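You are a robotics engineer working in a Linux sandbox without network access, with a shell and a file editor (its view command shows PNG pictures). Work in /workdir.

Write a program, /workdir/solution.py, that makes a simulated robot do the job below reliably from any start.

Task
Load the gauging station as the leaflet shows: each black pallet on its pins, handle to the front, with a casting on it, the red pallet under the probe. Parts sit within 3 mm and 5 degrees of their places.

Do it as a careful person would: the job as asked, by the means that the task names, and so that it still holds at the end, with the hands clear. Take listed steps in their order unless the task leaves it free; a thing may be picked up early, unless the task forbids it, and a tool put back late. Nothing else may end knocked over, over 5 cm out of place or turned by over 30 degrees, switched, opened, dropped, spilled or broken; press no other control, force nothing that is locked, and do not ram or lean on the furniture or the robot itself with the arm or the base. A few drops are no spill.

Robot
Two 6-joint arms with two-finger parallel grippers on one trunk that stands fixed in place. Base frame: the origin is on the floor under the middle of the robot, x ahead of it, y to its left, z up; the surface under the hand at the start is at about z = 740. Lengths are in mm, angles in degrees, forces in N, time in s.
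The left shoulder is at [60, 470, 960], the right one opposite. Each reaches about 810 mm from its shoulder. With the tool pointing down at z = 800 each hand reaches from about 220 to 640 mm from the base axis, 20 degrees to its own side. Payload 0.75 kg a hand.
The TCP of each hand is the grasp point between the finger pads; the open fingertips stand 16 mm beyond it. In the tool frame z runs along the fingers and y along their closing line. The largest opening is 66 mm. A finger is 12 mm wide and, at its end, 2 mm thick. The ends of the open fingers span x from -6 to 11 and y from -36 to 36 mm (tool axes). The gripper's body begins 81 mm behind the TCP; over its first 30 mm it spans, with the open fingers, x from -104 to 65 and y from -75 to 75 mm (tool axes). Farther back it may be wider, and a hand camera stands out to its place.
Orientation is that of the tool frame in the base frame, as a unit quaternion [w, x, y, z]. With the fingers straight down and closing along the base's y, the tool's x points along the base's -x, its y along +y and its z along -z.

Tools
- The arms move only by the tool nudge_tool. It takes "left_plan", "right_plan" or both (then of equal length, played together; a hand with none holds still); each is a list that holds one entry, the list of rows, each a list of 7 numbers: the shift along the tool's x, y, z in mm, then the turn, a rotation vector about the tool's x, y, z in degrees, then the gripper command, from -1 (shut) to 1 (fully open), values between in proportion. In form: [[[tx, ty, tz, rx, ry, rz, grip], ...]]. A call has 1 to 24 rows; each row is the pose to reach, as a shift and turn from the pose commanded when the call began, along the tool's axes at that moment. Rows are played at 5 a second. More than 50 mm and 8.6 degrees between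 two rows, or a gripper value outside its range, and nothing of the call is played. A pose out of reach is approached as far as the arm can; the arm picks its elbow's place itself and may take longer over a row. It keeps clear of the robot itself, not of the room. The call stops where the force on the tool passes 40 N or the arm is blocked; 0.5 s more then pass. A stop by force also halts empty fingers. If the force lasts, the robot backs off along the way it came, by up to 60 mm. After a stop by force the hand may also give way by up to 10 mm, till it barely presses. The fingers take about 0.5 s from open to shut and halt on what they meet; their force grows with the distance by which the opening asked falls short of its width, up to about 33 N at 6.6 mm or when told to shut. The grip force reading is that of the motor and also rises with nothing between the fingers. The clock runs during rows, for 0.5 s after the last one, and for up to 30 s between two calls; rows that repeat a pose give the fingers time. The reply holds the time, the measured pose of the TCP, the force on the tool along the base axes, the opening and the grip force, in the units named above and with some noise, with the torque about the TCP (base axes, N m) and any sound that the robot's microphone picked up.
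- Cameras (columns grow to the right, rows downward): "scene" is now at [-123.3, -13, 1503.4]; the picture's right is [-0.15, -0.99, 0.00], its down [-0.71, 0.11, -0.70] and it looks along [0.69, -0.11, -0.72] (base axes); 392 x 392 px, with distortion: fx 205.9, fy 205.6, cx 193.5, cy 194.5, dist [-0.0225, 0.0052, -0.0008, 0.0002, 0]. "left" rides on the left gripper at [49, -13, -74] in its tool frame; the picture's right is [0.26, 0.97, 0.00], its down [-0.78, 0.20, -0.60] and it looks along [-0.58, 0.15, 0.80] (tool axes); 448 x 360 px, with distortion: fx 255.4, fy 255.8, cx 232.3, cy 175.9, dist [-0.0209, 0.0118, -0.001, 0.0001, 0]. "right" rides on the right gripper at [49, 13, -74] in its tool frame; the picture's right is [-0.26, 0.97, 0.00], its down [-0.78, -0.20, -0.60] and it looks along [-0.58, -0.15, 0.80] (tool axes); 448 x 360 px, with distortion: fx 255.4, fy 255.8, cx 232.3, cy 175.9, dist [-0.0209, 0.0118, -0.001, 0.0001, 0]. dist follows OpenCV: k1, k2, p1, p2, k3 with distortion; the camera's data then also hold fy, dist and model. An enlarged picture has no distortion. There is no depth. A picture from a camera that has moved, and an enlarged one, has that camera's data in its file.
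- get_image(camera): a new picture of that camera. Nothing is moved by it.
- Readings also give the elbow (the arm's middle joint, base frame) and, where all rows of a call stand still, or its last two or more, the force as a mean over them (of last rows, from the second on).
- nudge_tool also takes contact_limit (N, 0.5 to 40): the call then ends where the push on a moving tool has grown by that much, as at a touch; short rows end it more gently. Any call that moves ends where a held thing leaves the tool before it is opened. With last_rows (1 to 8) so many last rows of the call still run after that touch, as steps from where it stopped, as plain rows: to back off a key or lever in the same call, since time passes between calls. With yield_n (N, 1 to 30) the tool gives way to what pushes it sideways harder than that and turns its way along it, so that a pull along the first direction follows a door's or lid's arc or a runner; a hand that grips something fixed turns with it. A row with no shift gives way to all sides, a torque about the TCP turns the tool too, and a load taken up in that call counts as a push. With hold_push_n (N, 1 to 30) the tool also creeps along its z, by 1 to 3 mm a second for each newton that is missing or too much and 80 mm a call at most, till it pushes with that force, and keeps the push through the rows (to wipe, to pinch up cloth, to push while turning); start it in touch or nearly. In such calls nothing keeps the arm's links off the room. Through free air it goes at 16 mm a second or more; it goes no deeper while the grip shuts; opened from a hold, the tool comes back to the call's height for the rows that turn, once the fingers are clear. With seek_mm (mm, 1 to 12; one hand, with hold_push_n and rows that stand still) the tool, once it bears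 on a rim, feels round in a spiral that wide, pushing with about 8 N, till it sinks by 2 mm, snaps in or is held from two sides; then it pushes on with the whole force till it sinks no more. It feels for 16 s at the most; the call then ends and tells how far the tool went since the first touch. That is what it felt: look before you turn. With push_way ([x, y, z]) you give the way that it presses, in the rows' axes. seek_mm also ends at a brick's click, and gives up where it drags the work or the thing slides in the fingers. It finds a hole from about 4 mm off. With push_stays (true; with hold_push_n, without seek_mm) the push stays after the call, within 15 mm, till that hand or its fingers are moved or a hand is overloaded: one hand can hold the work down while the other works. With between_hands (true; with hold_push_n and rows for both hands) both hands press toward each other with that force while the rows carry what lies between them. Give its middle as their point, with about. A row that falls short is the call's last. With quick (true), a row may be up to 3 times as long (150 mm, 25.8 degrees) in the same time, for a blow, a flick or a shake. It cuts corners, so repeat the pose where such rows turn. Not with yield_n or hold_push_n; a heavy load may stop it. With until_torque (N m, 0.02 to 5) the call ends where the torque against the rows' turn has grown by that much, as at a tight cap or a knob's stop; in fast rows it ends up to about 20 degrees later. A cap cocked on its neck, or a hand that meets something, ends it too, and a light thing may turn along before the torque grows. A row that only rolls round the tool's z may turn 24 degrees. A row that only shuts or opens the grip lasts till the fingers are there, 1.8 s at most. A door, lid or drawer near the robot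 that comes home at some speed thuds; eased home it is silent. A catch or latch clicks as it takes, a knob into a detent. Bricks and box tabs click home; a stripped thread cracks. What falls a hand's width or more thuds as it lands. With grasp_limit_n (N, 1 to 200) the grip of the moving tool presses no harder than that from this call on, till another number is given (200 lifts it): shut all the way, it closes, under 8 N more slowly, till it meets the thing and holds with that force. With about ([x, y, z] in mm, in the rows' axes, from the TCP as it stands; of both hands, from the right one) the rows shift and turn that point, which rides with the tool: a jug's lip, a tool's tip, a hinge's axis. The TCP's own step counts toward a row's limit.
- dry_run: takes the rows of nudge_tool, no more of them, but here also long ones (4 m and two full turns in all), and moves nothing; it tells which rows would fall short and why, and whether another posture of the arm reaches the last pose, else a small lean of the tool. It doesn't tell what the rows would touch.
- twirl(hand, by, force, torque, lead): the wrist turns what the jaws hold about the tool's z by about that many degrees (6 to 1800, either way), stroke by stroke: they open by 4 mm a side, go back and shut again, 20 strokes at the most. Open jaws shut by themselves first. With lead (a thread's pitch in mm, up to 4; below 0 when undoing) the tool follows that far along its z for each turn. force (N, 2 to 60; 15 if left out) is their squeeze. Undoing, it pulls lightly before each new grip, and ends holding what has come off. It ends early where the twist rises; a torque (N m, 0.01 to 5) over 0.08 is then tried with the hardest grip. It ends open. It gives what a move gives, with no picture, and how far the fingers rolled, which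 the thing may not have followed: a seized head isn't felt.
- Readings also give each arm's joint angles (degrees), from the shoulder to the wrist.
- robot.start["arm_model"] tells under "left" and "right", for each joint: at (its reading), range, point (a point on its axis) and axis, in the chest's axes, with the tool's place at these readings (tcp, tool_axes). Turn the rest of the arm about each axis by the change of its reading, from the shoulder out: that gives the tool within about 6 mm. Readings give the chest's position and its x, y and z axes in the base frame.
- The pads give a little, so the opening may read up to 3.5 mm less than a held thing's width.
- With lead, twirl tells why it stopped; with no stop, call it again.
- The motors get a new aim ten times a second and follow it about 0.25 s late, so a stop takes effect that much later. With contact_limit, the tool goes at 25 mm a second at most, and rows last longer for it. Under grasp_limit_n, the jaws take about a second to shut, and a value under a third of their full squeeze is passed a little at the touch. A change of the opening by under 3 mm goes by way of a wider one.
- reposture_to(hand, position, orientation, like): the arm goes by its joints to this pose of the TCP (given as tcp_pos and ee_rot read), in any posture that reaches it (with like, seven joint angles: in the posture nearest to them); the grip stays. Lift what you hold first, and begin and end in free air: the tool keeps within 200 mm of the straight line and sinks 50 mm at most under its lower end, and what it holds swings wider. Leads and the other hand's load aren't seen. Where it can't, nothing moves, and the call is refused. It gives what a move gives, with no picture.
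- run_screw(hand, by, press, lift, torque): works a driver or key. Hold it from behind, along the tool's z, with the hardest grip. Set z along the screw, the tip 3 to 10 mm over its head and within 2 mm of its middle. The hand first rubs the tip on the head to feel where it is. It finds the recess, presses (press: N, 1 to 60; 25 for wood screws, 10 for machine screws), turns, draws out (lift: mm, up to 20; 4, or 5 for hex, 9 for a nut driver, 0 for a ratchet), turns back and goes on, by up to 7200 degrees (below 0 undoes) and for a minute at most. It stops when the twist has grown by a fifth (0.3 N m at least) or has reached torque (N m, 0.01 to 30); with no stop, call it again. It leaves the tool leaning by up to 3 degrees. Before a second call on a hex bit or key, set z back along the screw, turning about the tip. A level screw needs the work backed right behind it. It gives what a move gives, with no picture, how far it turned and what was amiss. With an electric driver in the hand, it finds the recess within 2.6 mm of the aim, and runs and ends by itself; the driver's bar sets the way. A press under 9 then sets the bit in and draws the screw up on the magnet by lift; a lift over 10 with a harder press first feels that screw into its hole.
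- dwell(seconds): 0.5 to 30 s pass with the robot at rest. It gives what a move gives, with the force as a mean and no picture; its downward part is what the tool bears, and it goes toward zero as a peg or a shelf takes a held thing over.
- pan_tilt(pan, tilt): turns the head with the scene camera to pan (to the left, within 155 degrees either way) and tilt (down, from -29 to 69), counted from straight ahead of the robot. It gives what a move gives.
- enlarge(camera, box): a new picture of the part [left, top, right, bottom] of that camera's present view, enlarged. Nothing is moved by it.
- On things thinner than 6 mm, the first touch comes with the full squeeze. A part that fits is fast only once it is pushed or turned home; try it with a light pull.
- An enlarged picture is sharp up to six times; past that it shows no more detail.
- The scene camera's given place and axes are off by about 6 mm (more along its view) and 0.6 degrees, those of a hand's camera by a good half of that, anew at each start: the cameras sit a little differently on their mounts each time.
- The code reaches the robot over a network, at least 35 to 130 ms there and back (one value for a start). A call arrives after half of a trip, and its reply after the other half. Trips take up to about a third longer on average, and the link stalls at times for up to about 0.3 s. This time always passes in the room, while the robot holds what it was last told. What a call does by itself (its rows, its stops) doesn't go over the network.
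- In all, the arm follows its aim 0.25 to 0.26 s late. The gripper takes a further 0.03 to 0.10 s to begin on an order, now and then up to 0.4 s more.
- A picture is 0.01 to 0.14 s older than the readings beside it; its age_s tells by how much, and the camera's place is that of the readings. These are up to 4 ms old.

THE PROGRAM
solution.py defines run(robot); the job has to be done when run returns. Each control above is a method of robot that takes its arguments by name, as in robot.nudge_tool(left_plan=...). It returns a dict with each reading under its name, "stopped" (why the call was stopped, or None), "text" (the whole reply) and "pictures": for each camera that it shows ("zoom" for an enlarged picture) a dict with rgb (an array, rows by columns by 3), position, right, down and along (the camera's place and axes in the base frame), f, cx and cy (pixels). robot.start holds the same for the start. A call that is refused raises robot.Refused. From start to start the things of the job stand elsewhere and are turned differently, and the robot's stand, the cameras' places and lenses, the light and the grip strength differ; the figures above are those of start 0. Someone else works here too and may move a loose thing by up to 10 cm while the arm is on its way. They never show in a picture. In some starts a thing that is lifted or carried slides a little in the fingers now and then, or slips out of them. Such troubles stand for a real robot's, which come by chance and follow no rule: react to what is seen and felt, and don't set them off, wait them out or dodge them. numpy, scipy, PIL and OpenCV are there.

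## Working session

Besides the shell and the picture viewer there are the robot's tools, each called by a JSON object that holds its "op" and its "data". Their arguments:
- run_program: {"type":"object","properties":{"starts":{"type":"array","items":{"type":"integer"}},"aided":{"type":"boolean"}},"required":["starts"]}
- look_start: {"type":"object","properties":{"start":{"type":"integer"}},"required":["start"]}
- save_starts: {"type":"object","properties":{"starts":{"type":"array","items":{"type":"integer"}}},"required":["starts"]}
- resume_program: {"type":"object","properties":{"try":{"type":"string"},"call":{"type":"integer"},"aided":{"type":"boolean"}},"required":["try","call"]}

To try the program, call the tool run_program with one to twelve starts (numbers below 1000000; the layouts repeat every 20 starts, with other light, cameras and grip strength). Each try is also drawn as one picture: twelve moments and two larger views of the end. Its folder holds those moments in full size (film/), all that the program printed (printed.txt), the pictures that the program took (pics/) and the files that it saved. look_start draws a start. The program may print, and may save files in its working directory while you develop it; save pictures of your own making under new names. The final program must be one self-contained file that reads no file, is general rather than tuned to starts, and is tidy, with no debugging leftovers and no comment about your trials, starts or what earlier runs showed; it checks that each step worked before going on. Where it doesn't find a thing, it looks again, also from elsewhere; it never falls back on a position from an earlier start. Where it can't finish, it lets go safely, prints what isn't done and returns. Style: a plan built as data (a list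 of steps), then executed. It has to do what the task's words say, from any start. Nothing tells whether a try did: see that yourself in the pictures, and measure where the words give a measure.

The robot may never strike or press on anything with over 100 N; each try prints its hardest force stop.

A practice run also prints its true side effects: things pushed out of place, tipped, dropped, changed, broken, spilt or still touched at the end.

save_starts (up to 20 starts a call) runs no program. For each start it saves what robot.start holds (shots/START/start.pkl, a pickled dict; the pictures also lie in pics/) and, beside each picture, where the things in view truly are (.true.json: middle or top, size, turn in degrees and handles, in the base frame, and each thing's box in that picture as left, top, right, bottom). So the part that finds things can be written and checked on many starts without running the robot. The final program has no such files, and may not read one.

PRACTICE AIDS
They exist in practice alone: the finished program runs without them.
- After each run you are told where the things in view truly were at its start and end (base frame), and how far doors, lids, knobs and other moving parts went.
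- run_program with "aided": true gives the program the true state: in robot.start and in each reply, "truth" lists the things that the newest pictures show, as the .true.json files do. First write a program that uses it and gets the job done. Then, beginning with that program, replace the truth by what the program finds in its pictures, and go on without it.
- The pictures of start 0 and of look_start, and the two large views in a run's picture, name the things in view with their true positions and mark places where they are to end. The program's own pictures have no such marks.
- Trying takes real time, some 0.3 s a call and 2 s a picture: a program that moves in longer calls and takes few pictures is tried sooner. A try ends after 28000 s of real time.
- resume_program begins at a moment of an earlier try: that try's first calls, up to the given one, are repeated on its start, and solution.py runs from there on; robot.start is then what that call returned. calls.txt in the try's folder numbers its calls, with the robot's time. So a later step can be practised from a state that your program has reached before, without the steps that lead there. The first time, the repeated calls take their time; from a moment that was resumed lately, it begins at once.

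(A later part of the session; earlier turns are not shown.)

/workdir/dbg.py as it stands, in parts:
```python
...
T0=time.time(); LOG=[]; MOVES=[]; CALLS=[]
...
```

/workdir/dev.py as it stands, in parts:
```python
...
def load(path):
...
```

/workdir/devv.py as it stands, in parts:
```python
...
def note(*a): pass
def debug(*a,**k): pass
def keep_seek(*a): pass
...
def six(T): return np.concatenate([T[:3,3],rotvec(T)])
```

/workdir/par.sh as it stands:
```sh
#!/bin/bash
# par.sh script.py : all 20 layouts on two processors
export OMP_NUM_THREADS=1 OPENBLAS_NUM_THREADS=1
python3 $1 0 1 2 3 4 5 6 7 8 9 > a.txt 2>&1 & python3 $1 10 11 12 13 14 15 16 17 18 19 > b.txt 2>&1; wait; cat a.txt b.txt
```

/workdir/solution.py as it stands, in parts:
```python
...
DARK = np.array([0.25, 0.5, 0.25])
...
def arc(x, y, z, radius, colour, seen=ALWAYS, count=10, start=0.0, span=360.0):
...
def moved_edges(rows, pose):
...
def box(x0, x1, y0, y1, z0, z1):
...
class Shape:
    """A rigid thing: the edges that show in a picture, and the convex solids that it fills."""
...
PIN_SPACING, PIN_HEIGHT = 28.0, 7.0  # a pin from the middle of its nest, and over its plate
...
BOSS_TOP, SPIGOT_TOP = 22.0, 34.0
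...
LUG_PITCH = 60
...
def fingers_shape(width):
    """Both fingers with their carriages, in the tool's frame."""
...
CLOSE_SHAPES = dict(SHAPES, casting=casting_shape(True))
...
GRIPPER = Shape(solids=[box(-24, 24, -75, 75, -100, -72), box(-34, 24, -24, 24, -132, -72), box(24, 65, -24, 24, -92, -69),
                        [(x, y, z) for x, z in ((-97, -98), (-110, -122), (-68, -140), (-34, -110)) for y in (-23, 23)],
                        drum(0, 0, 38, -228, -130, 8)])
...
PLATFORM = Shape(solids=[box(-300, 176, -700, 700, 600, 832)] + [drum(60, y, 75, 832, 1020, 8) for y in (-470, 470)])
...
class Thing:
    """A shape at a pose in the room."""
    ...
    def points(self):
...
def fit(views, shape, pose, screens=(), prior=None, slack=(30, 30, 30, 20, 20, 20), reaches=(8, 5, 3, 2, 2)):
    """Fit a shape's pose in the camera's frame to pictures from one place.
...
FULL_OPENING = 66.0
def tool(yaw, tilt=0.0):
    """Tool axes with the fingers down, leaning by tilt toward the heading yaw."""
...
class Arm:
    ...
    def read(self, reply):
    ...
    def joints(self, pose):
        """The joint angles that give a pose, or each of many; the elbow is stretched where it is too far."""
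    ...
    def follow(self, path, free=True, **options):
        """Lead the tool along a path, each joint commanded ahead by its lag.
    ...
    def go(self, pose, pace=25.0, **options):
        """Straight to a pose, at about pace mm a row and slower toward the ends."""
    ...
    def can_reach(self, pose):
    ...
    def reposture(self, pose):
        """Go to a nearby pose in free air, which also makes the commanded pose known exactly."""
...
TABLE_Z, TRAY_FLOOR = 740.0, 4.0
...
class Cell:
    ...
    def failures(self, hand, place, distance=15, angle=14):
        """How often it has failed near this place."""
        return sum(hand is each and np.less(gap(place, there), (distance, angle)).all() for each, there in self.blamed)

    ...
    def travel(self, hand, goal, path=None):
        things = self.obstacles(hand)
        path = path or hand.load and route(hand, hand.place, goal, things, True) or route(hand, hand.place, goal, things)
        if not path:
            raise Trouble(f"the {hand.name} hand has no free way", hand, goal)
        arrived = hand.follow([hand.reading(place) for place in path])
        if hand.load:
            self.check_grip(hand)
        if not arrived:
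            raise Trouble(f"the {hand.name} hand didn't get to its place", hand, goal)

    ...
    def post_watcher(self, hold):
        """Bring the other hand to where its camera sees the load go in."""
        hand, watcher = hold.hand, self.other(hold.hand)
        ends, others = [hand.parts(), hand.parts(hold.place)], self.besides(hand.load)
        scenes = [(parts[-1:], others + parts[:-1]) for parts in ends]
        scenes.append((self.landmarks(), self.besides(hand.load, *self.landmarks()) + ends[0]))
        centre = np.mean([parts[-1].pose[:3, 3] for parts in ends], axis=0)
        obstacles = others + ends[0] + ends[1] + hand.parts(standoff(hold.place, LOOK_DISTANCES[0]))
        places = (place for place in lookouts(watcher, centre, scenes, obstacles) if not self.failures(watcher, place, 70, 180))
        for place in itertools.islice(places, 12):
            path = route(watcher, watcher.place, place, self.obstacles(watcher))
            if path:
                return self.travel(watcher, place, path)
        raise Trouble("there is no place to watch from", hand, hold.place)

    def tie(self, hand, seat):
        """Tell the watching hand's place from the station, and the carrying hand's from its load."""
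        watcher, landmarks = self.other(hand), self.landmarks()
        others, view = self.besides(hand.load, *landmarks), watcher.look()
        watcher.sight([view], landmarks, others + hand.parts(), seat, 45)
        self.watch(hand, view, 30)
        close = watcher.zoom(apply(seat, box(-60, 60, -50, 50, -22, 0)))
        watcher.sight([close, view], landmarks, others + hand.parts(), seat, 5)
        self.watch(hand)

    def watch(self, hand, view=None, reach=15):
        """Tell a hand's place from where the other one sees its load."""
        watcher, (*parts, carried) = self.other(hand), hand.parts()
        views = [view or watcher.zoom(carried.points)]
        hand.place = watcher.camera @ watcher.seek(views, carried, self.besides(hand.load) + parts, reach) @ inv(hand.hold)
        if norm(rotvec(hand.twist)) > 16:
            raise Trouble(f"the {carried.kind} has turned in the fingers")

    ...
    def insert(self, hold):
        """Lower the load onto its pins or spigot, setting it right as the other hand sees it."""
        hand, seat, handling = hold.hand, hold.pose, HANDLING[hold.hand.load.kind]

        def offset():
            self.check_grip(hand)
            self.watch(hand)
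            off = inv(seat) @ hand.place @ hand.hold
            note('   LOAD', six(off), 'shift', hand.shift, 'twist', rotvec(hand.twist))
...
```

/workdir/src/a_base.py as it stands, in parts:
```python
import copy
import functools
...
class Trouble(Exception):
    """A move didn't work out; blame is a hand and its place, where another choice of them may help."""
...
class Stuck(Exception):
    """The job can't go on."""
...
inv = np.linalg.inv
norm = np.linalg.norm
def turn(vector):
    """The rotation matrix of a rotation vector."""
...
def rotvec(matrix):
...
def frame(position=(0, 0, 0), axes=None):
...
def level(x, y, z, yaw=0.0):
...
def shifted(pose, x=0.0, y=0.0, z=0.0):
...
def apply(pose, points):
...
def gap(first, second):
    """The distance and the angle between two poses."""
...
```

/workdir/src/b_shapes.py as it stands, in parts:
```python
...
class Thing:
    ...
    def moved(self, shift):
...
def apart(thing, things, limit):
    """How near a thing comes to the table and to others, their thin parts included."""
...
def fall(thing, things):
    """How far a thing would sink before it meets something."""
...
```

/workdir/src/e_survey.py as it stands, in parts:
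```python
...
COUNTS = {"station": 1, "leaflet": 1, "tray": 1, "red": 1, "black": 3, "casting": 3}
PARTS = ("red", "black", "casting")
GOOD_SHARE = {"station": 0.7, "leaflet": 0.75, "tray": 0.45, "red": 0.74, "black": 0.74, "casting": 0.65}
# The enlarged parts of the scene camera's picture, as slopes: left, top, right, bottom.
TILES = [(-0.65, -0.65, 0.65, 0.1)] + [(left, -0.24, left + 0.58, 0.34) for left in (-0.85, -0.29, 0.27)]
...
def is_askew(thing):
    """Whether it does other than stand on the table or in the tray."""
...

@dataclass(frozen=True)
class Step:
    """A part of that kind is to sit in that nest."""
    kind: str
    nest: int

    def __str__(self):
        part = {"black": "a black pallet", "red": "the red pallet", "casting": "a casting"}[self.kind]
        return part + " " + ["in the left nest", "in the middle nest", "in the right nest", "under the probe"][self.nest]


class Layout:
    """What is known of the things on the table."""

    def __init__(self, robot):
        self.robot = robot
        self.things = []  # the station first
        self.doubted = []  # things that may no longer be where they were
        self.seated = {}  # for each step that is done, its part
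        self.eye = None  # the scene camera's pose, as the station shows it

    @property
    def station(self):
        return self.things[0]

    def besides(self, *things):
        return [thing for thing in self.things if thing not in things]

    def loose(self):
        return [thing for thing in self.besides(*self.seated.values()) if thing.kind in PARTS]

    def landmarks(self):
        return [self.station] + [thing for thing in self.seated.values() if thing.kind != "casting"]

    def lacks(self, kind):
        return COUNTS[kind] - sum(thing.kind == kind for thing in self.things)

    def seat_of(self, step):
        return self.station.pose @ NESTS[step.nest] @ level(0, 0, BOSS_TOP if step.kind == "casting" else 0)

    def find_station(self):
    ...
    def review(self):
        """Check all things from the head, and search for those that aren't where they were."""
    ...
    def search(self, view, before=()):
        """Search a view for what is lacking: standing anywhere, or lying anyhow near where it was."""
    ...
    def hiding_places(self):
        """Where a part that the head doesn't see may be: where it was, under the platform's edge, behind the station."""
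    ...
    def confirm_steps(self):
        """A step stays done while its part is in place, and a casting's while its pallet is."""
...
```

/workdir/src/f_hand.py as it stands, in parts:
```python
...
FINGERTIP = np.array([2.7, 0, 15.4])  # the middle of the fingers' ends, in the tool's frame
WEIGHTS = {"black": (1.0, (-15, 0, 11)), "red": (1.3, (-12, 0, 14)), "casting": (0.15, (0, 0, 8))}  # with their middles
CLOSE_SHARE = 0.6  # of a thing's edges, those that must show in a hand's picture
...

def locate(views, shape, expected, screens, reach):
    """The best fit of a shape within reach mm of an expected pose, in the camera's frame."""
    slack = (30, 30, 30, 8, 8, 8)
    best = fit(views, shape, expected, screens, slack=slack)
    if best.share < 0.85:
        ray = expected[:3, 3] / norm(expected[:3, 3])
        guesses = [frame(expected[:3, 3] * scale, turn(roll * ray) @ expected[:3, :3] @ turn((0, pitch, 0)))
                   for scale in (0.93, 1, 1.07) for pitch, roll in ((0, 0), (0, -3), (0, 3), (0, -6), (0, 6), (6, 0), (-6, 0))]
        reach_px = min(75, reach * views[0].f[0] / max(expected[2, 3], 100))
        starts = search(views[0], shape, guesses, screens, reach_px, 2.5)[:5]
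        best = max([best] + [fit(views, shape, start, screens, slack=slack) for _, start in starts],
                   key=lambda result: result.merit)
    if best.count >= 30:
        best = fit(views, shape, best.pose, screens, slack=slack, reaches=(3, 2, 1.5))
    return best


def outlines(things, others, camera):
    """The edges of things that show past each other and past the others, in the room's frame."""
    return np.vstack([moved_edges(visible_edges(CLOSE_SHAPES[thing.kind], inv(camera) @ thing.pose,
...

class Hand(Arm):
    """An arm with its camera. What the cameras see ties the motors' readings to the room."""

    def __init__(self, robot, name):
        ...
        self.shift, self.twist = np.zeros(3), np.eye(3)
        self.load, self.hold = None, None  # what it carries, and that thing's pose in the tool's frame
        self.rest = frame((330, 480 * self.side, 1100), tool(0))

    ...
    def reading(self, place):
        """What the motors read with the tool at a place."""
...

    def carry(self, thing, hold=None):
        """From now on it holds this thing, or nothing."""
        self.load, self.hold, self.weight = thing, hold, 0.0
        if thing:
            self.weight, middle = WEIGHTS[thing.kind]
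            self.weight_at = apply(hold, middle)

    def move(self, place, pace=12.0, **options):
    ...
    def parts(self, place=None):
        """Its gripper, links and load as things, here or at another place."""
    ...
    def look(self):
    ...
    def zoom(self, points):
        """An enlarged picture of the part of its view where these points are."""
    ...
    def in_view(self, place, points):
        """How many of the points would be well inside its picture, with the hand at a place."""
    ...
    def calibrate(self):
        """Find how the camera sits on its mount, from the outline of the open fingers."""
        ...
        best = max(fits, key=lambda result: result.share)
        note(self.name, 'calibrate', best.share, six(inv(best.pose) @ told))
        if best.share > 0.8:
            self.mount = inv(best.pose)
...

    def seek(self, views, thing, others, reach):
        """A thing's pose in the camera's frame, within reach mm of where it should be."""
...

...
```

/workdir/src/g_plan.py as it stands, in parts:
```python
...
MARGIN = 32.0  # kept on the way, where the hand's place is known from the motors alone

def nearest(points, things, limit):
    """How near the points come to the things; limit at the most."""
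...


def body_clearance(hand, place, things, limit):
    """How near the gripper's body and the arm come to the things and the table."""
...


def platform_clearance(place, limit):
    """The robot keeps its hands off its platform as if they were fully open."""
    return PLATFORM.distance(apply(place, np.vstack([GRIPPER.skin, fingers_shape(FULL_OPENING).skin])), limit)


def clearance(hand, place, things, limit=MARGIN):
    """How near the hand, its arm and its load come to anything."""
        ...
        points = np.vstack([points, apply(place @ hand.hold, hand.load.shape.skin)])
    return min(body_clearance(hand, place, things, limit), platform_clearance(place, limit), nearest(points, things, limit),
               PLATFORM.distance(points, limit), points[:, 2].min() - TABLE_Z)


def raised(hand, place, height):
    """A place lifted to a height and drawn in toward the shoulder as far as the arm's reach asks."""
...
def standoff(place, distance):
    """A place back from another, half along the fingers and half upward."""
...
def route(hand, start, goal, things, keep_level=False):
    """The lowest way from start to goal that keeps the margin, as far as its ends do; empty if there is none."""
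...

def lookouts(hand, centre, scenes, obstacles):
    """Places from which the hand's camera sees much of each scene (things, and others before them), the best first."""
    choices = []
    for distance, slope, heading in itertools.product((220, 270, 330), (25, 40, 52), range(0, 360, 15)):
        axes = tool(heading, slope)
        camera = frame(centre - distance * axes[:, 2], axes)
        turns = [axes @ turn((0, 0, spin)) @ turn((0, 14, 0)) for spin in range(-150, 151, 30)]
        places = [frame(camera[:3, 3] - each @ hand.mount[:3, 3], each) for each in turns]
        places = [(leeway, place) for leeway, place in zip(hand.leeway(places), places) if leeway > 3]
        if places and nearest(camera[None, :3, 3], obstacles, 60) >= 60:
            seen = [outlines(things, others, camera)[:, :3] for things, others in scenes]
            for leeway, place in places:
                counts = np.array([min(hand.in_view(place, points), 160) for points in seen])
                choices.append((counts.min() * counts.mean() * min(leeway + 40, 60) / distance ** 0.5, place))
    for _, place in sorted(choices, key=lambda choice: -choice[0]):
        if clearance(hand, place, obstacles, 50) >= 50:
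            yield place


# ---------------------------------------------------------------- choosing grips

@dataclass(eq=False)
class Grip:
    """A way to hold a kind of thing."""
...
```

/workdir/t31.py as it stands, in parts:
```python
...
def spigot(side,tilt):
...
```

```bash
cd /workdir && python3 - <<'EOF'
p='src/f_hand.py'; s=open(p).read()
a=s.index('def locate('); b=s.index('class Hand(')
s=s[:a]+'''def locate(views, shape, expected, screens, reach):
    """The best fit of a shape within reach mm of an expected pose, in the camera's frame."""
    slack = (30, 30, 30, 8, 8, 8)
    best = fit(views, shape, expected, screens, slack=slack)
    if best.share < 0.85:
        place = expected[:3, 3]
        changes = [(1, 0, 0), (0.94, 0, 0), (1.06, 0, 0), (1, -4, 0), (1, 4, 0), (1, 0, -4), (1, 0, 4)]
        guesses = [frame(place * scale, turn(roll * place / norm(place) + [pitch, yaw, 0]) @ expected[:3, :3])
                   for scale, pitch, yaw in changes for roll in (0, -3, 3, -6, 6)]
        reach_px = min(75, reach * views[0].f[0] / max(place[2], 100))
        starts = search(views[0], shape, guesses, screens, reach_px, 2.5)[:6]
        best = max([best] + [fit(views, shape, start, screens, slack=slack) for _, start in starts],
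                   key=lambda result: result.merit)
    if best.count >= 30:
        best = fit(views, shape, best.pose, screens, slack=slack, reaches=(3, 2, 1.5))
    return best


'''+s[b:]
s=s.replace('''        self.load, self.hold = None, None  # what it carries, and that thing's pose in the tool's frame
''','''        self.load, self.grasp, self.hold = None, None, None  # what it carries, by which grip, and at what pose to the tool
''')
s=s.replace('''    def carry(self, thing, hold=None):
        """From now on it holds this thing, or nothing."""
        self.load, self.hold, self.weight = thing, hold, 0.0
        if thing:
            self.weight, middle = WEIGHTS[thing.kind]
            self.weight_at = apply(hold, middle)
''','''    def carry(self, thing, grip=None):
        """From now on it holds this thing, or nothing."""
        self.load, self.weight = thing, 0.0
        if thing:
            self.grasp, self.hold = grip, inv(grip.pose)
            self.weight, middle = WEIGHTS[thing.kind]
            self.weight_at = apply(self.hold, middle)
''')
s=s.replace("        note(self.name, 'calibrate', best.share, six(inv(best.pose) @ told))\n","        note(self.name, 'calibrate', best.share, six(inv(best.pose) @ told))  # DBG\n")
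a=s.index('    def seek(')
s=s[:a]+'''    def insist(self, seen, kind):
        if seen.share < CLOSE_SHARE or seen.count < 30:
            raise Trouble(f"the {self.name} hand doesn't see the {NOUNS[kind]}")

    def seek(self, views, thing, others, reach):
        """A thing's pose in the room, within reach mm of where it should be."""
        shape, expected, screens = CLOSE_SHAPES[thing.kind], inv(self.camera) @ thing.pose, self.screens(others)
        seen = locate(views, shape, expected, screens, reach)
        debug(f'{self.name} {thing.kind}', views[0], [(shape, seen.pose, screens)], seen); note('   off', six(inv(expected) @ seen.pose)); keep_seek(views, thing.kind, expected, screens, reach, seen, shape)  # DBG
        self.insist(seen, thing.kind)
        return self.camera @ seen.pose

    def sight(self, views, things, others, centre, reach):
        """Tell the hand's place from pictures of things that stand still round a centre, past the others."""
        camera, screens = self.camera, self.screens([])
        for within in (reach, 4):
            group = Shape([moved_edges(outlines(things, others, camera), inv(centre))])
            seen = locate(views, group, inv(camera) @ centre, screens, within)
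            if within == reach: keep_seek(views, 'group ' + things[0].kind, inv(camera) @ centre, screens, reach, seen, group)  # DBG
            camera = centre @ inv(seen.pose)
        debug(f'{self.name} sights {things[0].kind}', views[0], [(group, seen.pose, screens)], seen)  # DBG
        self.insist(seen, things[0].kind)
        self.place = camera @ inv(self.mount)
        note('   corr', self.name, 'q', self.joints(self.pose).round(1), 'shift', self.shift, 'twist', rotvec(self.twist))  # DBG
'''
open(p,'w').write(s)

p='src/e_survey.py'; s=open(p).read()
s=s.replace('''PARTS = ("red", "black", "casting")
''','''PARTS = ("red", "black", "casting")
NOUNS = {"station": "station", "red": "red pallet", "black": "black pallet", "casting": "casting"}
''')
s=s.replace('''        part = {"black": "a black pallet", "red": "the red pallet", "casting": "a casting"}[self.kind]
        return part + " " + ["in the left nest", "in the middle nest", "in the right nest", "under the probe"][self.nest]
''','''        where = ["in the left nest", "in the middle nest", "in the right nest", "under the probe"]
        return f"{NOUNS[self.kind]} {where[self.nest]}"
''')
open(p,'w').write(s)

p='src/g_plan.py'; s=open(p).read()
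a=s.index('def nearest('); b=s.index('def body_clearance')
s=s[:a]+s[b:]
s=s.replace('''def platform_clearance(place, limit):
    """The robot keeps its hands off its platform as if they were fully open."""
    return PLATFORM.distance(apply(place, np.vstack([GRIPPER.skin, fingers_shape(FULL_OPENING).skin])), limit)
''','''def platform_clearance(hand, place, limit):
    """The robot keeps its hands off its platform by their readings, and as if they were fully open."""
    return PLATFORM.distance(apply(hand.reading(place), np.vstack([GRIPPER.skin, fingers_shape(FULL_OPENING).skin])), limit)
''')
s=s.replace('''    return min(body_clearance(hand, place, things, limit), platform_clearance(place, limit), nearest(points, things, limit),
               PLATFORM.distance(points, limit), points[:, 2].min() - TABLE_Z)''','''    return min(body_clearance(hand, place, things, limit), platform_clearance(hand, place, limit),
               nearest(points, things, limit), PLATFORM.distance(points, limit), points[:, 2].min() - TABLE_Z)''')
a=s.index('def lookouts('); b=s.index('# ---------------------------------------------------------------- choosing grips')
s=s[:a]+'''def lookouts(hand, centre, scenes, obstacles):
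    """Places from which the hand's camera sees much of each scene (things, and others before them), the best first."""
    choices = []
    for distance, slope, heading in itertools.product((220, 270, 330, 400), (25, 38, 50, 60), range(0, 360, 15)):
        axes = tool(heading, slope)
        camera = frame(centre - distance * axes[:, 2], axes)
        turns = [axes @ turn((0, 0, spin)) @ turn((0, 14, 0)) for spin in range(-150, 151, 30)]
        places = [frame(camera[:3, 3] - each @ hand.mount[:3, 3], each) for each in turns]
        places = [(leeway, place) for leeway, place in zip(hand.leeway(places), places) if leeway > 3]
        if places and nearest(camera[None, :3, 3], obstacles, 60) >= 60:
            seen = [outlines(things, others, camera)[:, :3] for things, others in scenes]
            seen = [points[norm(points - centre, axis=1) < 170] for points in seen]
            for leeway, place in places:
                counts = np.array([min(hand.in_view(place, points), 160) for points in seen])
                choices.append((counts.min() * counts.mean() * min(leeway + 40, 60) / max(distance, 300), place))
    for _, place in sorted(choices, key=lambda choice: -choice[0]):
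        if clearance(hand, place, obstacles, 50) >= 50:
            yield place


'''+s[b:]
a=s.index('@dataclass\nclass Handling')
s=s[:a]+'''@dataclass
class Handling:
    """How a kind of thing is held and brought to its seat."""
    grips: list
    makeshifts: list  # weaker grips, only to get it out of an awkward place
    turns: list  # the turns about its z that leave it the same
    entry: float  # how high over its seat it meets the pins or the spigot
    approach: list  # (x, z) from its seat: where it is looked at on its way in


def pallet_grips(x, z, liking, opening, width, lean=0, most=50, headings=(-90, 90)):
    """Fingers that close along a pallet's length, unless headings turn them, so that its weight can't swing it.

    Their ends are at x and z; they tilt to the side by up to most, and lean back toward the handle's end."""
    grips = []
    for heading, tilt in itertools.product(headings, range(-most, most + 1, 10)):
        axes = turn((0, -lean, 0)) @ tool(heading, tilt)
        tips = np.array([x, 0, z + 4.5 * abs(np.sin(np.radians(tilt)))])
        grips.append(Grip(frame(tips - axes @ FINGERTIP, axes), liking * (1 - abs(tilt) / 250), opening, width))
    return grips


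def casting_grip(tilt, depth, liking):
    """Castings are held across their wall, between the lugs."""
    axes = tool(0, tilt)
    return Grip(frame([0, 0, depth] - axes @ (FINGERTIP - [0, 0, 6]), axes), liking * (1 - abs(tilt) / 200), FULL_OPENING, (45, 58))


def pallet_handling(z, liking, opening, width, approach):
    """Pallets are held by the ends of their handle, or by the round fitting on their top."""
    grips = pallet_grips(-69.2, 15.8, 1.0, FULL_OPENING, (55, 60)) + pallet_grips(0, z, liking, opening, width)
    grips += pallet_grips(-68.2, 10.0, 0.7, FULL_OPENING, (58.5, 64), lean=17, most=20)
    makeshifts = pallet_grips(0, z, liking / 2, opening, width, headings=(0, 45, 135, 180, -135, -45))
    return Handling(grips, makeshifts, [0], PIN_HEIGHT, approach)


HANDLING = {
    "black": pallet_handling(21.5, 0.7, 28, (14, 19), [(0, 42), (0, 11)]),
    "red": pallet_handling(21, 0.9, 54, (36, 42), [(-105, 32), (-55, 14), (0, 11)]),
    "casting": Handling([casting_grip(tilt, *kind) for tilt in range(-50, 51, 10) for kind in ((10, 1.0), (15, 0.7))], [],
                        list(range(0, 360, LUG_PITCH)), SPIGOT_TOP - BOSS_TOP, [(0, 44), (0, 17)]),
}
LOOK_DISTANCES = (80, 28)  # from where a hand looks at what it is about to grip
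STRAIGHT_UP = [(0, 0, 38)]


def way_out(thing, things):
    """Shifts that lead a thing into free air: straight up, or sideways where the probe's bridge stands over it."""
    def room(stops):
        return min(apart(thing.moved(shift), things[:1], 6)
                   for first, last in zip(stops, stops[1:]) for shift in np.linspace(first, last, 10))

    if room([(0, 0, 25), (0, 0, 110)]) > 1:
        return STRAIGHT_UP
    rise, along = np.array([0, 0, max(0, 11 - fall(thing, things))]), things[0].pose[:3, 1]
    return max(([rise, rise + side * 55 * along, rise + side * 110 * along + [0, 0, 18]] for side in (-1, 1)), key=room)


@dataclass
class Hold:
    """A way to hold a thing where it is taken or left."""
    hand: Hand
    grip: Grip
    pose: np.ndarray  # the thing's
    way: list  # shifts from there into free air
    seating: bool = False
    score: float = 1.0

    @property
    def place(self):
        return self.pose @ self.grip.pose

    @property
    def hover(self):
        return shifted(self.place, *self.way[-1])

    def room(self, things):
        """From 0 to 1, how much room the hand has for it."""
        hand, place = self.hand, self.place
        places = [place, standoff(place, LOOK_DISTANCES[0])] + [shifted(place, *shift) for shift in self.way]
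        score = min(1.0, hand.leeway(places).min() / 18)
        for place in places:
            if score > 0:
                fingers = apply(place, fingers_shape(self.grip.opening).skin)
                score = min(score, (platform_clearance(hand, place, 27) - 3) / 24, (nearest(fingers, things, 11) - 2) / 9,
                            fingers[:, 2].min() - TABLE_Z + 1, (body_clearance(hand, place, things, 30) - 6) / 24)
        return score


def holds(hands, kind, pose, way, things, seating):
    """All holds that have room, for any of the thing's like poses."""
    handling, found = HANDLING[kind], []
    for hand, grip, yaw in itertools.product(hands, handling.grips + handling.makeshifts * (not seating), handling.turns):
        hold = Hold(hand, grip, pose @ level(0, 0, 0, yaw), way, seating)
        hold.score = grip.liking * hold.room(things)
        found += [hold] * (hold.score > 0)
    return found


def direct_moves(takes, leaves):
    """(score, take, leave) for each pair of holds with one grip."""
    def score(take, leave):
        worse, better = sorted((take.score, leave.score))
        return worse * (1 + 0.1 * better - gap(take.pose, leave.pose)[1] / 900)

    return [(score(take, leave), take, leave) for take in takes for leave in leaves
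            if take.hand is leave.hand and take.grip is leave.grip]


def relay_moves(thing, takes, leaves, things, count=6):
    """The same for moves to a free spot on the table, from where one of the leaves' grips leads on."""
    centres = [apply(things[0].pose, (x, y, 0)) for x in range(-220, 81, 30) for y in range(-520, 351, 30)]
    centres = [centre for centre in centres if centre[0] > 270 and nearest(centre[None] + [0, 0, 10], things, 65) >= 65]
    if not (takes and leaves and centres):
        return []
    turns = HANDLING[thing.kind].turns
    spots = np.array([[level(*centre, yaw) for yaw in range(0, 360, 20)] for centre in centres])
    firsts, seconds = (np.array([np.minimum(hold.score, hold.hand.leeway(spots @ hold.grip.pose) / 22) for hold in each])
                       for each in (takes, leaves))
    onward = np.max([np.roll(seconds.max(axis=0), yaw // 20, axis=1) for yaw in turns], axis=0)
    hopes = np.minimum(firsts.max(axis=0), onward) * (1 - norm(spots[..., :3, 3] - thing.pose[:3, 3], axis=-1) / 1500)
    moves = []
    for index in np.argsort(-hopes, axis=None)[:1500]:
        where = np.unravel_index(index, hopes.shape)
        spot, take = spots[where], takes[firsts[:, where[0], where[1]].argmax()]
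        if hopes[where] < 0.03 or sum(move[0] > hopes[where] - 0.15 for move in moves) >= count:
            break
        if nearest(apply(spot, thing.shape.skin), things, 25) < 25:
            continue
        leave = Hold(take.hand, take.grip, spot, STRAIGHT_UP)
        score, rooms = min(hopes[where], leave.room(things)), []
        for yaw in turns if score > 0 else []:
            second = seconds[:, where[0], (where[1] + yaw // 20) % hopes.shape[1]]
            best = leaves[second.argmax()]
            rooms.append(min(second.max(), Hold(best.hand, best.grip, spot @ level(0, 0, 0, yaw), STRAIGHT_UP).room(things)))
        if max(rooms, default=0) > 0:
            moves.append((min(score, max(rooms)) * (1 - gap(take.pose, spot)[1] / 900), take, leave))
    return moves
'''
open(p,'w').write(s)
EOF
cat > src/h_cell.py <<'EOF'

# ---------------------------------------------------------------- the work

SEATED_MM, SEATED_DEGREES = 2.2, 3.5  # the most that a part may be seen off its seat
PATCH = Shape([arc(0, 0, 10, radius, DARK, count=50) for radius in (30, 70, 110)])  # a patch of the table to look at


def is_home(off, kind):
    """Whether a part that is so far off its seat is on it: neither beside it nor up on the pins or the spigot."""
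    return norm(off[:2, 3]) < SEATED_MM and off[2, 3] < 0.4 * HANDLING[kind].entry and norm(rotvec(off)) < SEATED_DEGREES


class Cell:
    """The two hands and the moves that load the station."""

    def __init__(self, robot, plan):
        self.plan, self.layout = plan, Layout(robot)
        self.hands = [Hand(robot, "left"), Hand(robot, "right")]
        self.shifts = []  # how far the hands were seen to be from their readings
        self.blamed = []  # hands and places that have failed

    def steps_left(self):
        return [step for step in self.plan if step not in self.layout.seated]

    def other(self, hand):
        return self.hands[hand is self.hands[0]]

    def obstacles(self, hand):
        return self.layout.besides(hand.load, self.other(hand).load) + self.other(hand).parts()

    def failures(self, hand, place, distance=15, angle=14):
        """How often it has failed near this place."""
        return sum(hand is each and np.less(gap(place, there), (distance, angle)).all() for each, there in self.blamed)

    # ---- getting about

    def prepare(self):
        for hand in self.hands:
            hand.go(hand.rest, 40)
            hand.reposture(hand.rest)
            hand.calibrate()
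        self.layout.find_station()

    def trust_readings(self, hand):
        """Take a hand to be off its readings by no more than is usual."""
        hand.shift, hand.twist = np.median(self.shifts or [np.zeros(3)], axis=0), np.eye(3)

    def travel(self, hand, goal, path=None):
        things = self.obstacles(hand)
        path = path or hand.load and route(hand, hand.place, goal, things, True) or route(hand, hand.place, goal, things)
        if not path:
            raise Trouble(f"the {hand.name} hand has no free way", hand, goal)
        arrived = hand.follow([hand.reading(place) for place in path])
        self.check_grip(hand)
        if not arrived:
            raise Trouble(f"the {hand.name} hand didn't get to its place", hand, goal)

    def park(self, hand):
        for _ in range(4):
            try:
                if gap(hand.pose, hand.rest)[0] > 30:
                    self.travel(hand, shifted(hand.rest, *hand.shift))
                break
            except Trouble as trouble:
                print(trouble)
                hand.move(raised(hand, hand.place, hand.place[2, 3] + 40), 8, free=False)
        self.trust_readings(hand)
        if hand.opening != FULL_OPENING:
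            hand.grip(FULL_OPENING)
        hand.reposture(hand.rest)

    def post(self, hand, centre, scenes, obstacles):
        """Bring a hand to where its camera sees the scenes well; false if there is no such place."""
        places = itertools.islice(lookouts(hand, centre, scenes, obstacles), 60)
        for place in sorted(places, key=lambda place: self.failures(hand, place, 70, 180))[:15]:
            path = route(hand, hand.place, place, self.obstacles(hand))
            if path:
                self.travel(hand, place, path)
                return True
        return False

    # ---- knowing where the things are

    def survey(self):
        """Look at the whole table from the head, then with a hand's camera while a part is missing."""
        layout = self.layout
        layout.review()
        for centre in layout.hiding_places():
            if any(map(layout.lacks, PARTS)):
                self.look_round(centre)
        layout.confirm_steps()
        note('things', ' '.join(t.kind[0] + '*' * (t in layout.seated.values()) + '?' * (t in layout.loose() and is_askew(t)) for t in layout.things))  # DBG

    def look_round(self, centre):
        layout, hand = self.layout, min(self.hands, key=lambda each: norm(each.shoulder - centre))
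        try:
            if self.post(hand, centre, [([Thing("patch", frame(centre), PATCH)], layout.things)], self.obstacles(hand)):
                view = hand.look()
                with contextlib.suppress(Trouble):
                    hand.sight([view], layout.landmarks(), layout.besides(*layout.landmarks()), frame(centre), 45)
                view.pose = hand.camera
                layout.search(view, hand.parts()[1:2])
                debug('round', view, [(t.shape, inv(view.pose) @ t.pose) for t in layout.things])  # DBG
        except Trouble as trouble:
            print(trouble)
        self.park(hand)

    # ---- one part from one place to another

    def choose(self, thing, takes, to_seat):
        """The best of the takes, with a hold to leave the part: on its seat if it may go there, or else on the table."""
        layout, things = self.layout, self.layout.besides(thing)
        seat = layout.seat_of(next(step for step in self.steps_left() if step.kind == thing.kind))
        x, z = HANDLING[thing.kind].approach[0]
        leaves = holds(self.hands, thing.kind, seat, [seat[:3, :3] @ (x, 0, z)], things if to_seat else things[:1], True)
        for group in (takes, leaves):
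            scores = np.array([hold.score * 0.4 ** self.failures(hold.hand, hold.place) for hold in group])
            for hold, score in zip(group, scores):
                hold.raw = score  # DBG
                hold.score = score / scores.max()
        moves = direct_moves(takes, leaves) if to_seat else []
        if max((move[0] for move in moves), default=0) < 0.45:
            moves += [(0.6 * score, take, leave) for score, take, leave in relay_moves(thing, takes, leaves, things)]
        for score, take, leave in sorted(moves, key=lambda move: -move[0])[:10]:
            laden = copy.copy(take.hand)
            laden.carry(thing, take.grip)
            if route(laden, take.hover, leave.hover, things + self.other(take.hand).parts(), True):
                note('move', thing.kind, laden.name, round(score, 2), 'raw', round(take.raw, 2), 'grip z', take.grip.pose[:3, 2], 'at', take.grip.pose[0, 3].round(), 'seat' if leave.seating else leave.pose[:2, 3], 'from', six(thing.pose))  # DBG
                return take, leave
        return None

    def approach(self, thing, hold):
        """Bring the open fingers round a part, as the hand's own camera sees it."""
        hand, layout = hold.hand, self.layout
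        self.travel(hand, standoff(hold.place, LOOK_DISTANCES[0]))
        for distance, reach in zip(LOOK_DISTANCES, (45, 10)):
            if distance < LOOK_DISTANCES[0]:
                hand.move(standoff(hold.place, distance))
            before = hand.place
            try:
                hand.sight([hand.look()], [thing], layout.besides(thing), thing.pose, reach)
                if gap(before, hand.place)[0] > 0.8 * reach or norm(rotvec(hand.twist)) > 14:
                    thing.pose, hand.place = before @ inv(hand.place) @ thing.pose, before
                    raise Trouble(f"the {NOUNS[thing.kind]} isn't where it was seen")
            except Trouble as trouble:
                layout.doubted.append(thing)
                raise Trouble(str(trouble), hand, hold.place)
        if not is_askew(thing):
            self.shifts.append(hand.shift)
            self.trust_readings(self.other(hand))
        if not hand.can_reach(hand.reading(hold.place)):
            raise Trouble(f"the {hand.name} hand can't reach the {NOUNS[thing.kind]} that way", hand, hold.place)
        hand.grip(hold.grip.opening)
        hand.move(standoff(hold.place, 8), 8)
        for _ in range(3):
            hand.move(hold.place, 4, free=False)
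            note('   at grip', six(inv(hold.pose) @ hand.place @ hand_hold(hold)))  # DBG
            if gap(hand.place, hold.place)[0] < 2.5:
                break
        if gap(hand.place, hold.place)[0] > 4.5:
            raise Trouble(f"the {hand.name} hand doesn't get round the {NOUNS[thing.kind]}", hand, hold.place)

    def take(self, thing, hold):
        hand, (low, high) = hold.hand, hold.grip.width
        thing.pose = hold.pose
        self.approach(thing, hold)
        hand.grip(0)
        note('   width', hand.width)  # DBG
        hand.carry(thing, hold.grip)
        start = hand.place
        if not low < hand.width < high:
            self.release(hand)
            raise Trouble(f"the fingers don't close rightly on the {NOUNS[thing.kind]}", hand, hold.place)
        if not self.lift(hand, hold.way):
            hand.move(start, 6, free=False)
            self.release(hand)
            raise Trouble(f"the {NOUNS[thing.kind]} doesn't come free", hand, hold.place)

    def lift(self, hand, way):
        start = hand.place
        risen = all(hand.move(shifted(start, *shift), 8) for shift in way)
        self.check_grip(hand)
        return risen

    def check_grip(self, hand):
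        """If the load has slipped out, it is to be looked for beneath the hand."""
        thing = hand.load
        if thing and hand.width < 6:
            thing.pose = hand.place @ hand.hold
            note('LOST at', six(thing.pose), 'width', hand.width)  # DBG
            thing.pose = shifted(thing.pose, z=-fall(thing, self.layout.besides(thing)))
            self.layout.doubted.append(thing)
            hand.carry(None)
            raise Trouble(f"the {NOUNS[thing.kind]} has slipped out of the fingers")

    def release(self, hand):
        hand.load.pose = hand.place @ hand.hold
        hand.carry(None)
        hand.grip(hand.grasp.opening)
        hand.move(standoff(hand.place, LOOK_DISTANCES[0]), 8)

    def set_down(self, hold):
        hand = hold.hand
        self.travel(hand, hold.hover)
        hand.move(shifted(hold.place, z=8), 8)
        self.check_grip(hand)
        hand.move(shifted(hold.place, z=-3), 3, free=False)
        self.release(hand)

    # ---- seating a part, while the other hand watches

    def post_watcher(self, hold):
        hand, layout = hold.hand, self.layout
        ends, others = [hand.parts(), hand.parts(hold.place)], layout.besides(hand.load)
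        scenes = [(parts[-1:], others + parts[:-1]) for parts in ends]
        scenes.append((layout.landmarks(), layout.besides(hand.load, *layout.landmarks()) + ends[0]))
        centre = np.mean([parts[-1].pose[:3, 3] for parts in ends], axis=0)
        obstacles = others + ends[0] + ends[1] + hand.parts(standoff(hold.place, LOOK_DISTANCES[0]))
        if not self.post(self.other(hand), centre, scenes, obstacles):
            raise Trouble("there is no place to watch from", hand, hold.place)

    def tie(self, hand, seat):
        """Tell the watching hand's place from the station, and the carrying hand's from its load."""
        watcher, landmarks = self.other(hand), self.layout.landmarks()
        others, view = self.layout.besides(hand.load, *landmarks), watcher.look()
        watcher.sight([view], landmarks, others + hand.parts(), seat, 45)
        self.watch(hand, view, 30)
        close = watcher.zoom(apply(seat, box(-60, 60, -50, 50, -22, 0)))
        watcher.sight([close, view], landmarks, others + hand.parts(), seat, 5)
        self.watch(hand)

    def watch(self, hand, view=None, reach=15):
        """Tell a hand's place from where the other one sees its load."""
        watcher, (*parts, carried) = self.other(hand), hand.parts()
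        views = [view or watcher.zoom(carried.points)]
        hand.place = watcher.seek(views, carried, self.layout.besides(hand.load) + parts, reach) @ inv(hand.hold)
        if norm(rotvec(hand.twist)) > 16:
            raise Trouble(f"the {NOUNS[carried.kind]} has turned in the fingers")

    def post_and_tie(self, hold):
        hand, watcher = hold.hand, self.other(hold.hand)
        for _ in range(3):
            self.post_watcher(hold)
            places = hand.place, watcher.place
            try:
                return self.tie(hand, hold.pose)
            except Trouble as trouble:
                print(trouble)
                note('RETRY', trouble)  # DBG
                hand.place, watcher.place = places
                self.check_grip(hand)
                self.blamed.append((watcher, watcher.place))
        raise Trouble(f"the {NOUNS[hand.load.kind]} can't be watched going in", hand, hold.place)

    def insert(self, hold):
        """Lower the load onto its pins or spigot, setting it right as the other hand sees it."""
        hand, seat, kind = hold.hand, hold.pose, hold.hand.load.kind
        entry, approach = HANDLING[kind].entry, HANDLING[kind].approach

        def offset():
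            self.check_grip(hand)
            self.watch(hand)
            note('   LOAD', six(inv(seat) @ hand.place @ hand.hold), 'shift', hand.shift, 'twist', rotvec(hand.twist))  # DBG
            return inv(seat) @ hand.place @ hand.hold

        def bring(x, z, pace=6, **options):
            hand.move(seat @ frame((x, 0, z)) @ inv(hand.hold), pace, **options)
            return offset()

        def wiggle():
            circle = [(1.5 * np.cos(angle), 1.5 * np.sin(angle), -3) for angle in np.radians(np.arange(0, 720, 60))]
            hand.follow([hand.reading(seat @ frame(spot) @ inv(hand.hold)) for spot in circle + [(0, 0, -3)]], free=False)
            return offset()

        for x, z in approach:
            off = bring(x, z)
        for _ in range(12):
            if norm(off[:2, 3]) < 1.6 and norm(rotvec(off)) < 2 and off[2, 3] > entry - 1:
                off = bring(0, -2, 3, free=False)
                if 0.3 * entry < off[2, 3] < entry + 1:
                    off = wiggle()
                if is_home(off, kind):
                    return
            off = bring(*approach[-1], 4)
        raise Trouble(f"the {NOUNS[kind]} doesn't go in", hand, hold.place)

    def seat(self, step, hold):
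        hand, watcher, thing = hold.hand, self.other(hold.hand), hold.hand.load
        self.travel(hand, hold.hover)
        self.post_and_tie(hold)
        self.insert(hold)
        self.release(hand)
        thing.pose = watcher.seek([watcher.zoom(thing.points)], thing, self.layout.besides(thing) + hand.parts(), 10)
        note('   FINAL', six(inv(hold.pose) @ thing.pose))  # DBG
        if not is_home(inv(hold.pose) @ thing.pose, thing.kind):
            raise Trouble(f"the {NOUNS[thing.kind]} doesn't sit right")
        thing.pose, self.layout.seated[step] = hold.pose, thing
        self.park(watcher)

    def advance(self, step):
        """One move toward a step. Parts that lie askew come first, from the top down; then the fitting ones, from the right."""
        layout = self.layout
        askew = sorted(filter(is_askew, layout.loose()), key=lambda thing: -thing.points[:, 2].mean())
        fitting = [thing for thing in layout.loose() if thing.kind == step.kind and thing not in askew]
        for thing in askew + sorted(fitting, key=lambda thing: thing.pose[1, 3]):
            things, seated = layout.besides(thing), Thing(step.kind, layout.seat_of(step))
            to_seat = thing.kind == step.kind and apart(seated, [other for other in askew if other is not thing], 10) >= 10
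            if to_seat or thing in askew:
                move = self.choose(thing, holds(self.hands, thing.kind, thing.pose, way_out(thing, things), things, False), to_seat)
                if move:
                    take, leave = move
                    self.take(thing, take)
                    if leave.seating:
                        self.seat(step, leave)
                    else:
                        self.set_down(leave)
                    return self.park(take.hand)
        raise Stuck(f"no {NOUNS[step.kind]} can be brought to its seat")

    # ---- after a mishap

    def put_away(self, hand):
        """Set the load on a free spot; failing that, lower it onto what lies beneath."""
        thing, things = hand.load, self.layout.besides(hand.load)
        try:
            self.lift(hand, way_out(hand.parts()[-1], things))
            thing.pose = hand.place @ hand.hold
            move = self.choose(thing, [Hold(hand, hand.grasp, thing.pose, [(0, 0, 0)])], False)
            if move:
                self.set_down(move[1])
        except Trouble as trouble:
            print(trouble)
        if hand.load:
            hand.move(shifted(hand.place, z=-fall(hand.parts()[-1], things) - 2), 4, free=False)
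            self.release(hand)

    def recover(self, trouble):
        """Put down what is still held, and get both hands out of the way."""
        if trouble.blame:
            self.blamed.append(trouble.blame)
        for hand in sorted(self.hands, key=lambda each: each.load is not None):
            if hand.load:
                self.put_away(hand)
            elif gap(hand.pose, hand.rest)[0] > 30 and clearance(hand, hand.place, self.obstacles(hand)) < MARGIN:
                hand.move(standoff(hand.place, 40), 8)
            self.park(hand)
EOF
cat > src/z_run.py <<'EOF'


# ---------------------------------------------------------------- the plan

# As on the leaflet: the black pallets, then a casting on each, then the red pallet.
PLAN = [Step("black", 2), Step("black", 1), Step("black", 0),
        Step("casting", 2), Step("casting", 1), Step("casting", 0),
        Step("red", 3)]
MOST_MOVES = 40


def run(robot):
    cell = Cell(robot, PLAN)
    try:
        cell.prepare()
        cell.survey()
        for _ in range(MOST_MOVES):
            if not cell.steps_left():
                break
            step = cell.steps_left()[0]
            note('=====', step, round(time.time() - T0), 'call', robot.calls)  # DBG
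            try:
                cell.advance(step)
            except Trouble as trouble:
                print(f"For the {step}: {trouble}.")
                note('TROUBLE', trouble)  # DBG
                cell.recover(trouble)
            cell.survey()
    except Stuck as reason:
        print(f"Giving up: {reason}.")
    for step in cell.steps_left():
        print(f"Not done: {step}.")
    if not cell.steps_left():
        print("The station is loaded.")
    note(round(time.time() - T0), round(time.process_time()))  # DBG
EOF
sed -i 's/^import copy$/import contextlib\nimport copy/' src/a_base.py
echo 'def hand_hold(hold): return inv(hold.grip.pose)' >> dbg.py
cat > build.sh <<'EOF'
#!/bin/bash
# build.sh: development build | build.sh final | build.sh test.py (instead of z_run) | build.sh + extra.py (appended)
cd /workdir
if [ "$1" = final ]; then cat src/[a-z]_*.py | grep -v '# DBG$' > solution.py
elif [ "$1" = + ]; then cat src/[a-z]_*.py dbg.py $2 > solution.py
elif [ -n "$1" ]; then cat src/[a-y]_*.py dbg.py $1 > solution.py
else cat src/[a-z]_*.py dbg.py > solution.py; fi
EOF
cat > g7.py <<'EOF'
from devv import *
import sys
class Rb:
    start=pickle.load(open('shots/0/start.pkl','rb'))
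def nm(h): 
    z=h.grip.pose[:3,2]; return f"{h.hand.name[0]}{h.grip.pose[0,3]:.0f}/{np.degrees(np.arcsin(z[1] if abs(z[1])>.01 else z[0])):.0f}{'L' if h.grip.width[0]==58.5 else ''}"
PLAN=[Step(k,n) for k,n in [('black',2),('black',1),('black',0),('casting',2),('casting',1),('casting',0),('red',3)]]
def sim(s):
    C=Cell(Rb,PLAN); L=C.layout; L.things=[Thing(k,p) for k,p in pickle.load(open(f'survey/{s}/found2.pkl','rb'))]; C.o=[]
    def travel(hand,goal,path=None):
        th=C.obstacles(hand)
        path=path or hand.load and route(hand,hand.place,goal,th,True) or route(hand,hand.place,goal,th)
        if not path: raise Trouble('NOROUTE')
        hand.pose=goal
    def take(t,a):
        h=a.hand; t.pose=a.pose; travel(h,standoff(a.place,80)); h.pose=a.hover; h.carry(t,a.grip); h.width=np.mean(a.grip.width); C.o.append(f'{t.kind[0]} {nm(a)}:{a.raw:.2f}')
    def leave(b):
        h=b.hand; h.load.pose=b.pose; h.carry(None); h.width=b.grip.opening; h.pose=standoff(b.place,80)
    def set_down(b): travel(b.hand,b.hover); leave(b); C.o[-1]+=f'>{b.pose[:2,3].round().astype(int)}'
    def seat(step,b):
        h=b.hand; e=C.other(h); t=h.load; travel(h,b.hover); C.post_watcher(b); cam=e.camera; d=cam[:3,3]-b.pose[:3,3]
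        cnt=[e.in_view(e.place,outlines(p[-1:],L.besides(t)+p[:-1],cam)[:,:3]) for p in (h.parts(),h.parts(b.place))]
        M=L.landmarks(); pts=outlines(M,L.besides(t,*M)+h.parts(),cam)[:,:3]; cnt.append(e.in_view(e.place,pts[norm(pts-b.pose[:3,3],axis=1)<170]))
        C.o[-1]+=f"/{b.raw:.2f} e{norm(d):.0f}/{np.degrees(np.arcsin(d[2]/norm(d))):.0f}/{min(cnt)}"
        leave(b); L.seated[step]=t; park(e)
    def park(h): travel(h,h.rest); h.width=66
    C.travel,C.take,C.set_down,C.seat,C.park=travel,take,set_down,seat,park
    for h in C.hands: h.pose=h.rest
    return C
if __name__=='__main__':
  for s in map(int,sys.argv[1:]):
    t0=time.time(); C=sim(s)
    try:
        for k in range(14):
            if C.steps_left(): C.advance(C.steps_left()[0])
    except (Trouble,Stuck) as e: C.o.append(f'!!{e}')
    print(s,f'{time.time()-t0:.0f}s',' | '.join(C.o),flush=True)
EOF
./par.sh g7.py
```

```text
Traceback (most recent call last):
  File "/workdir/g7.py", line 35, in <module>
    if C.steps_left(): C.advance(C.steps_left()[0])
                       ~~~~~~~~~^^^^^^^^^^^^^^^^^^^
  File "/workdir/src/h_cell.py", line 309, in advance
    move = self.choose(thing, holds(self.hands, thing.kind, thing.pose, way_out(thing, things), things, False), to_seat)
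                              ~~~~~^^^^^^^^^^^^^^^^^^^^^^^^^^^^^^^^^^^^^^^^^^^^^^^^^^^^^^^^^^^^^^^^^^^^^^^^^^^
  File "/workdir/src/g_plan.py", line 228, in holds
    found += [hold] * (hold.score > 0)
             ~~~~~~~^~~~~~~~~~~~~~~~~~
TypeError: can't multiply sequence by non-int of type 'numpy.bool'
Traceback (most recent call last):
  File "/workdir/g7.py", line 35, in <module>
    if C.steps_left(): C.advance(C.steps_left()[0])
                       ~~~~~~~~~^^^^^^^^^^^^^^^^^^^
  File "/workdir/src/h_cell.py", line 309, in advance
    move = self.choose(thing, holds(self.hands, thing.kind, thing.pose, way_out(thing, things), things, False), to_seat)
                              ~~~~~^^^^^^^^^^^^^^^^^^^^^^^^^^^^^^^^^^^^^^^^^^^^^^^^^^^^^^^^^^^^^^^^^^^^^^^^^^^
  File "/workdir/src/g_plan.py", line 228, in holds
    found += [hold] * (hold.score > 0)
             ~~~~~~~^~~~~~~~~~~~~~~~~~
TypeError: can't multiply sequence by non-int of type 'numpy.bool'
```

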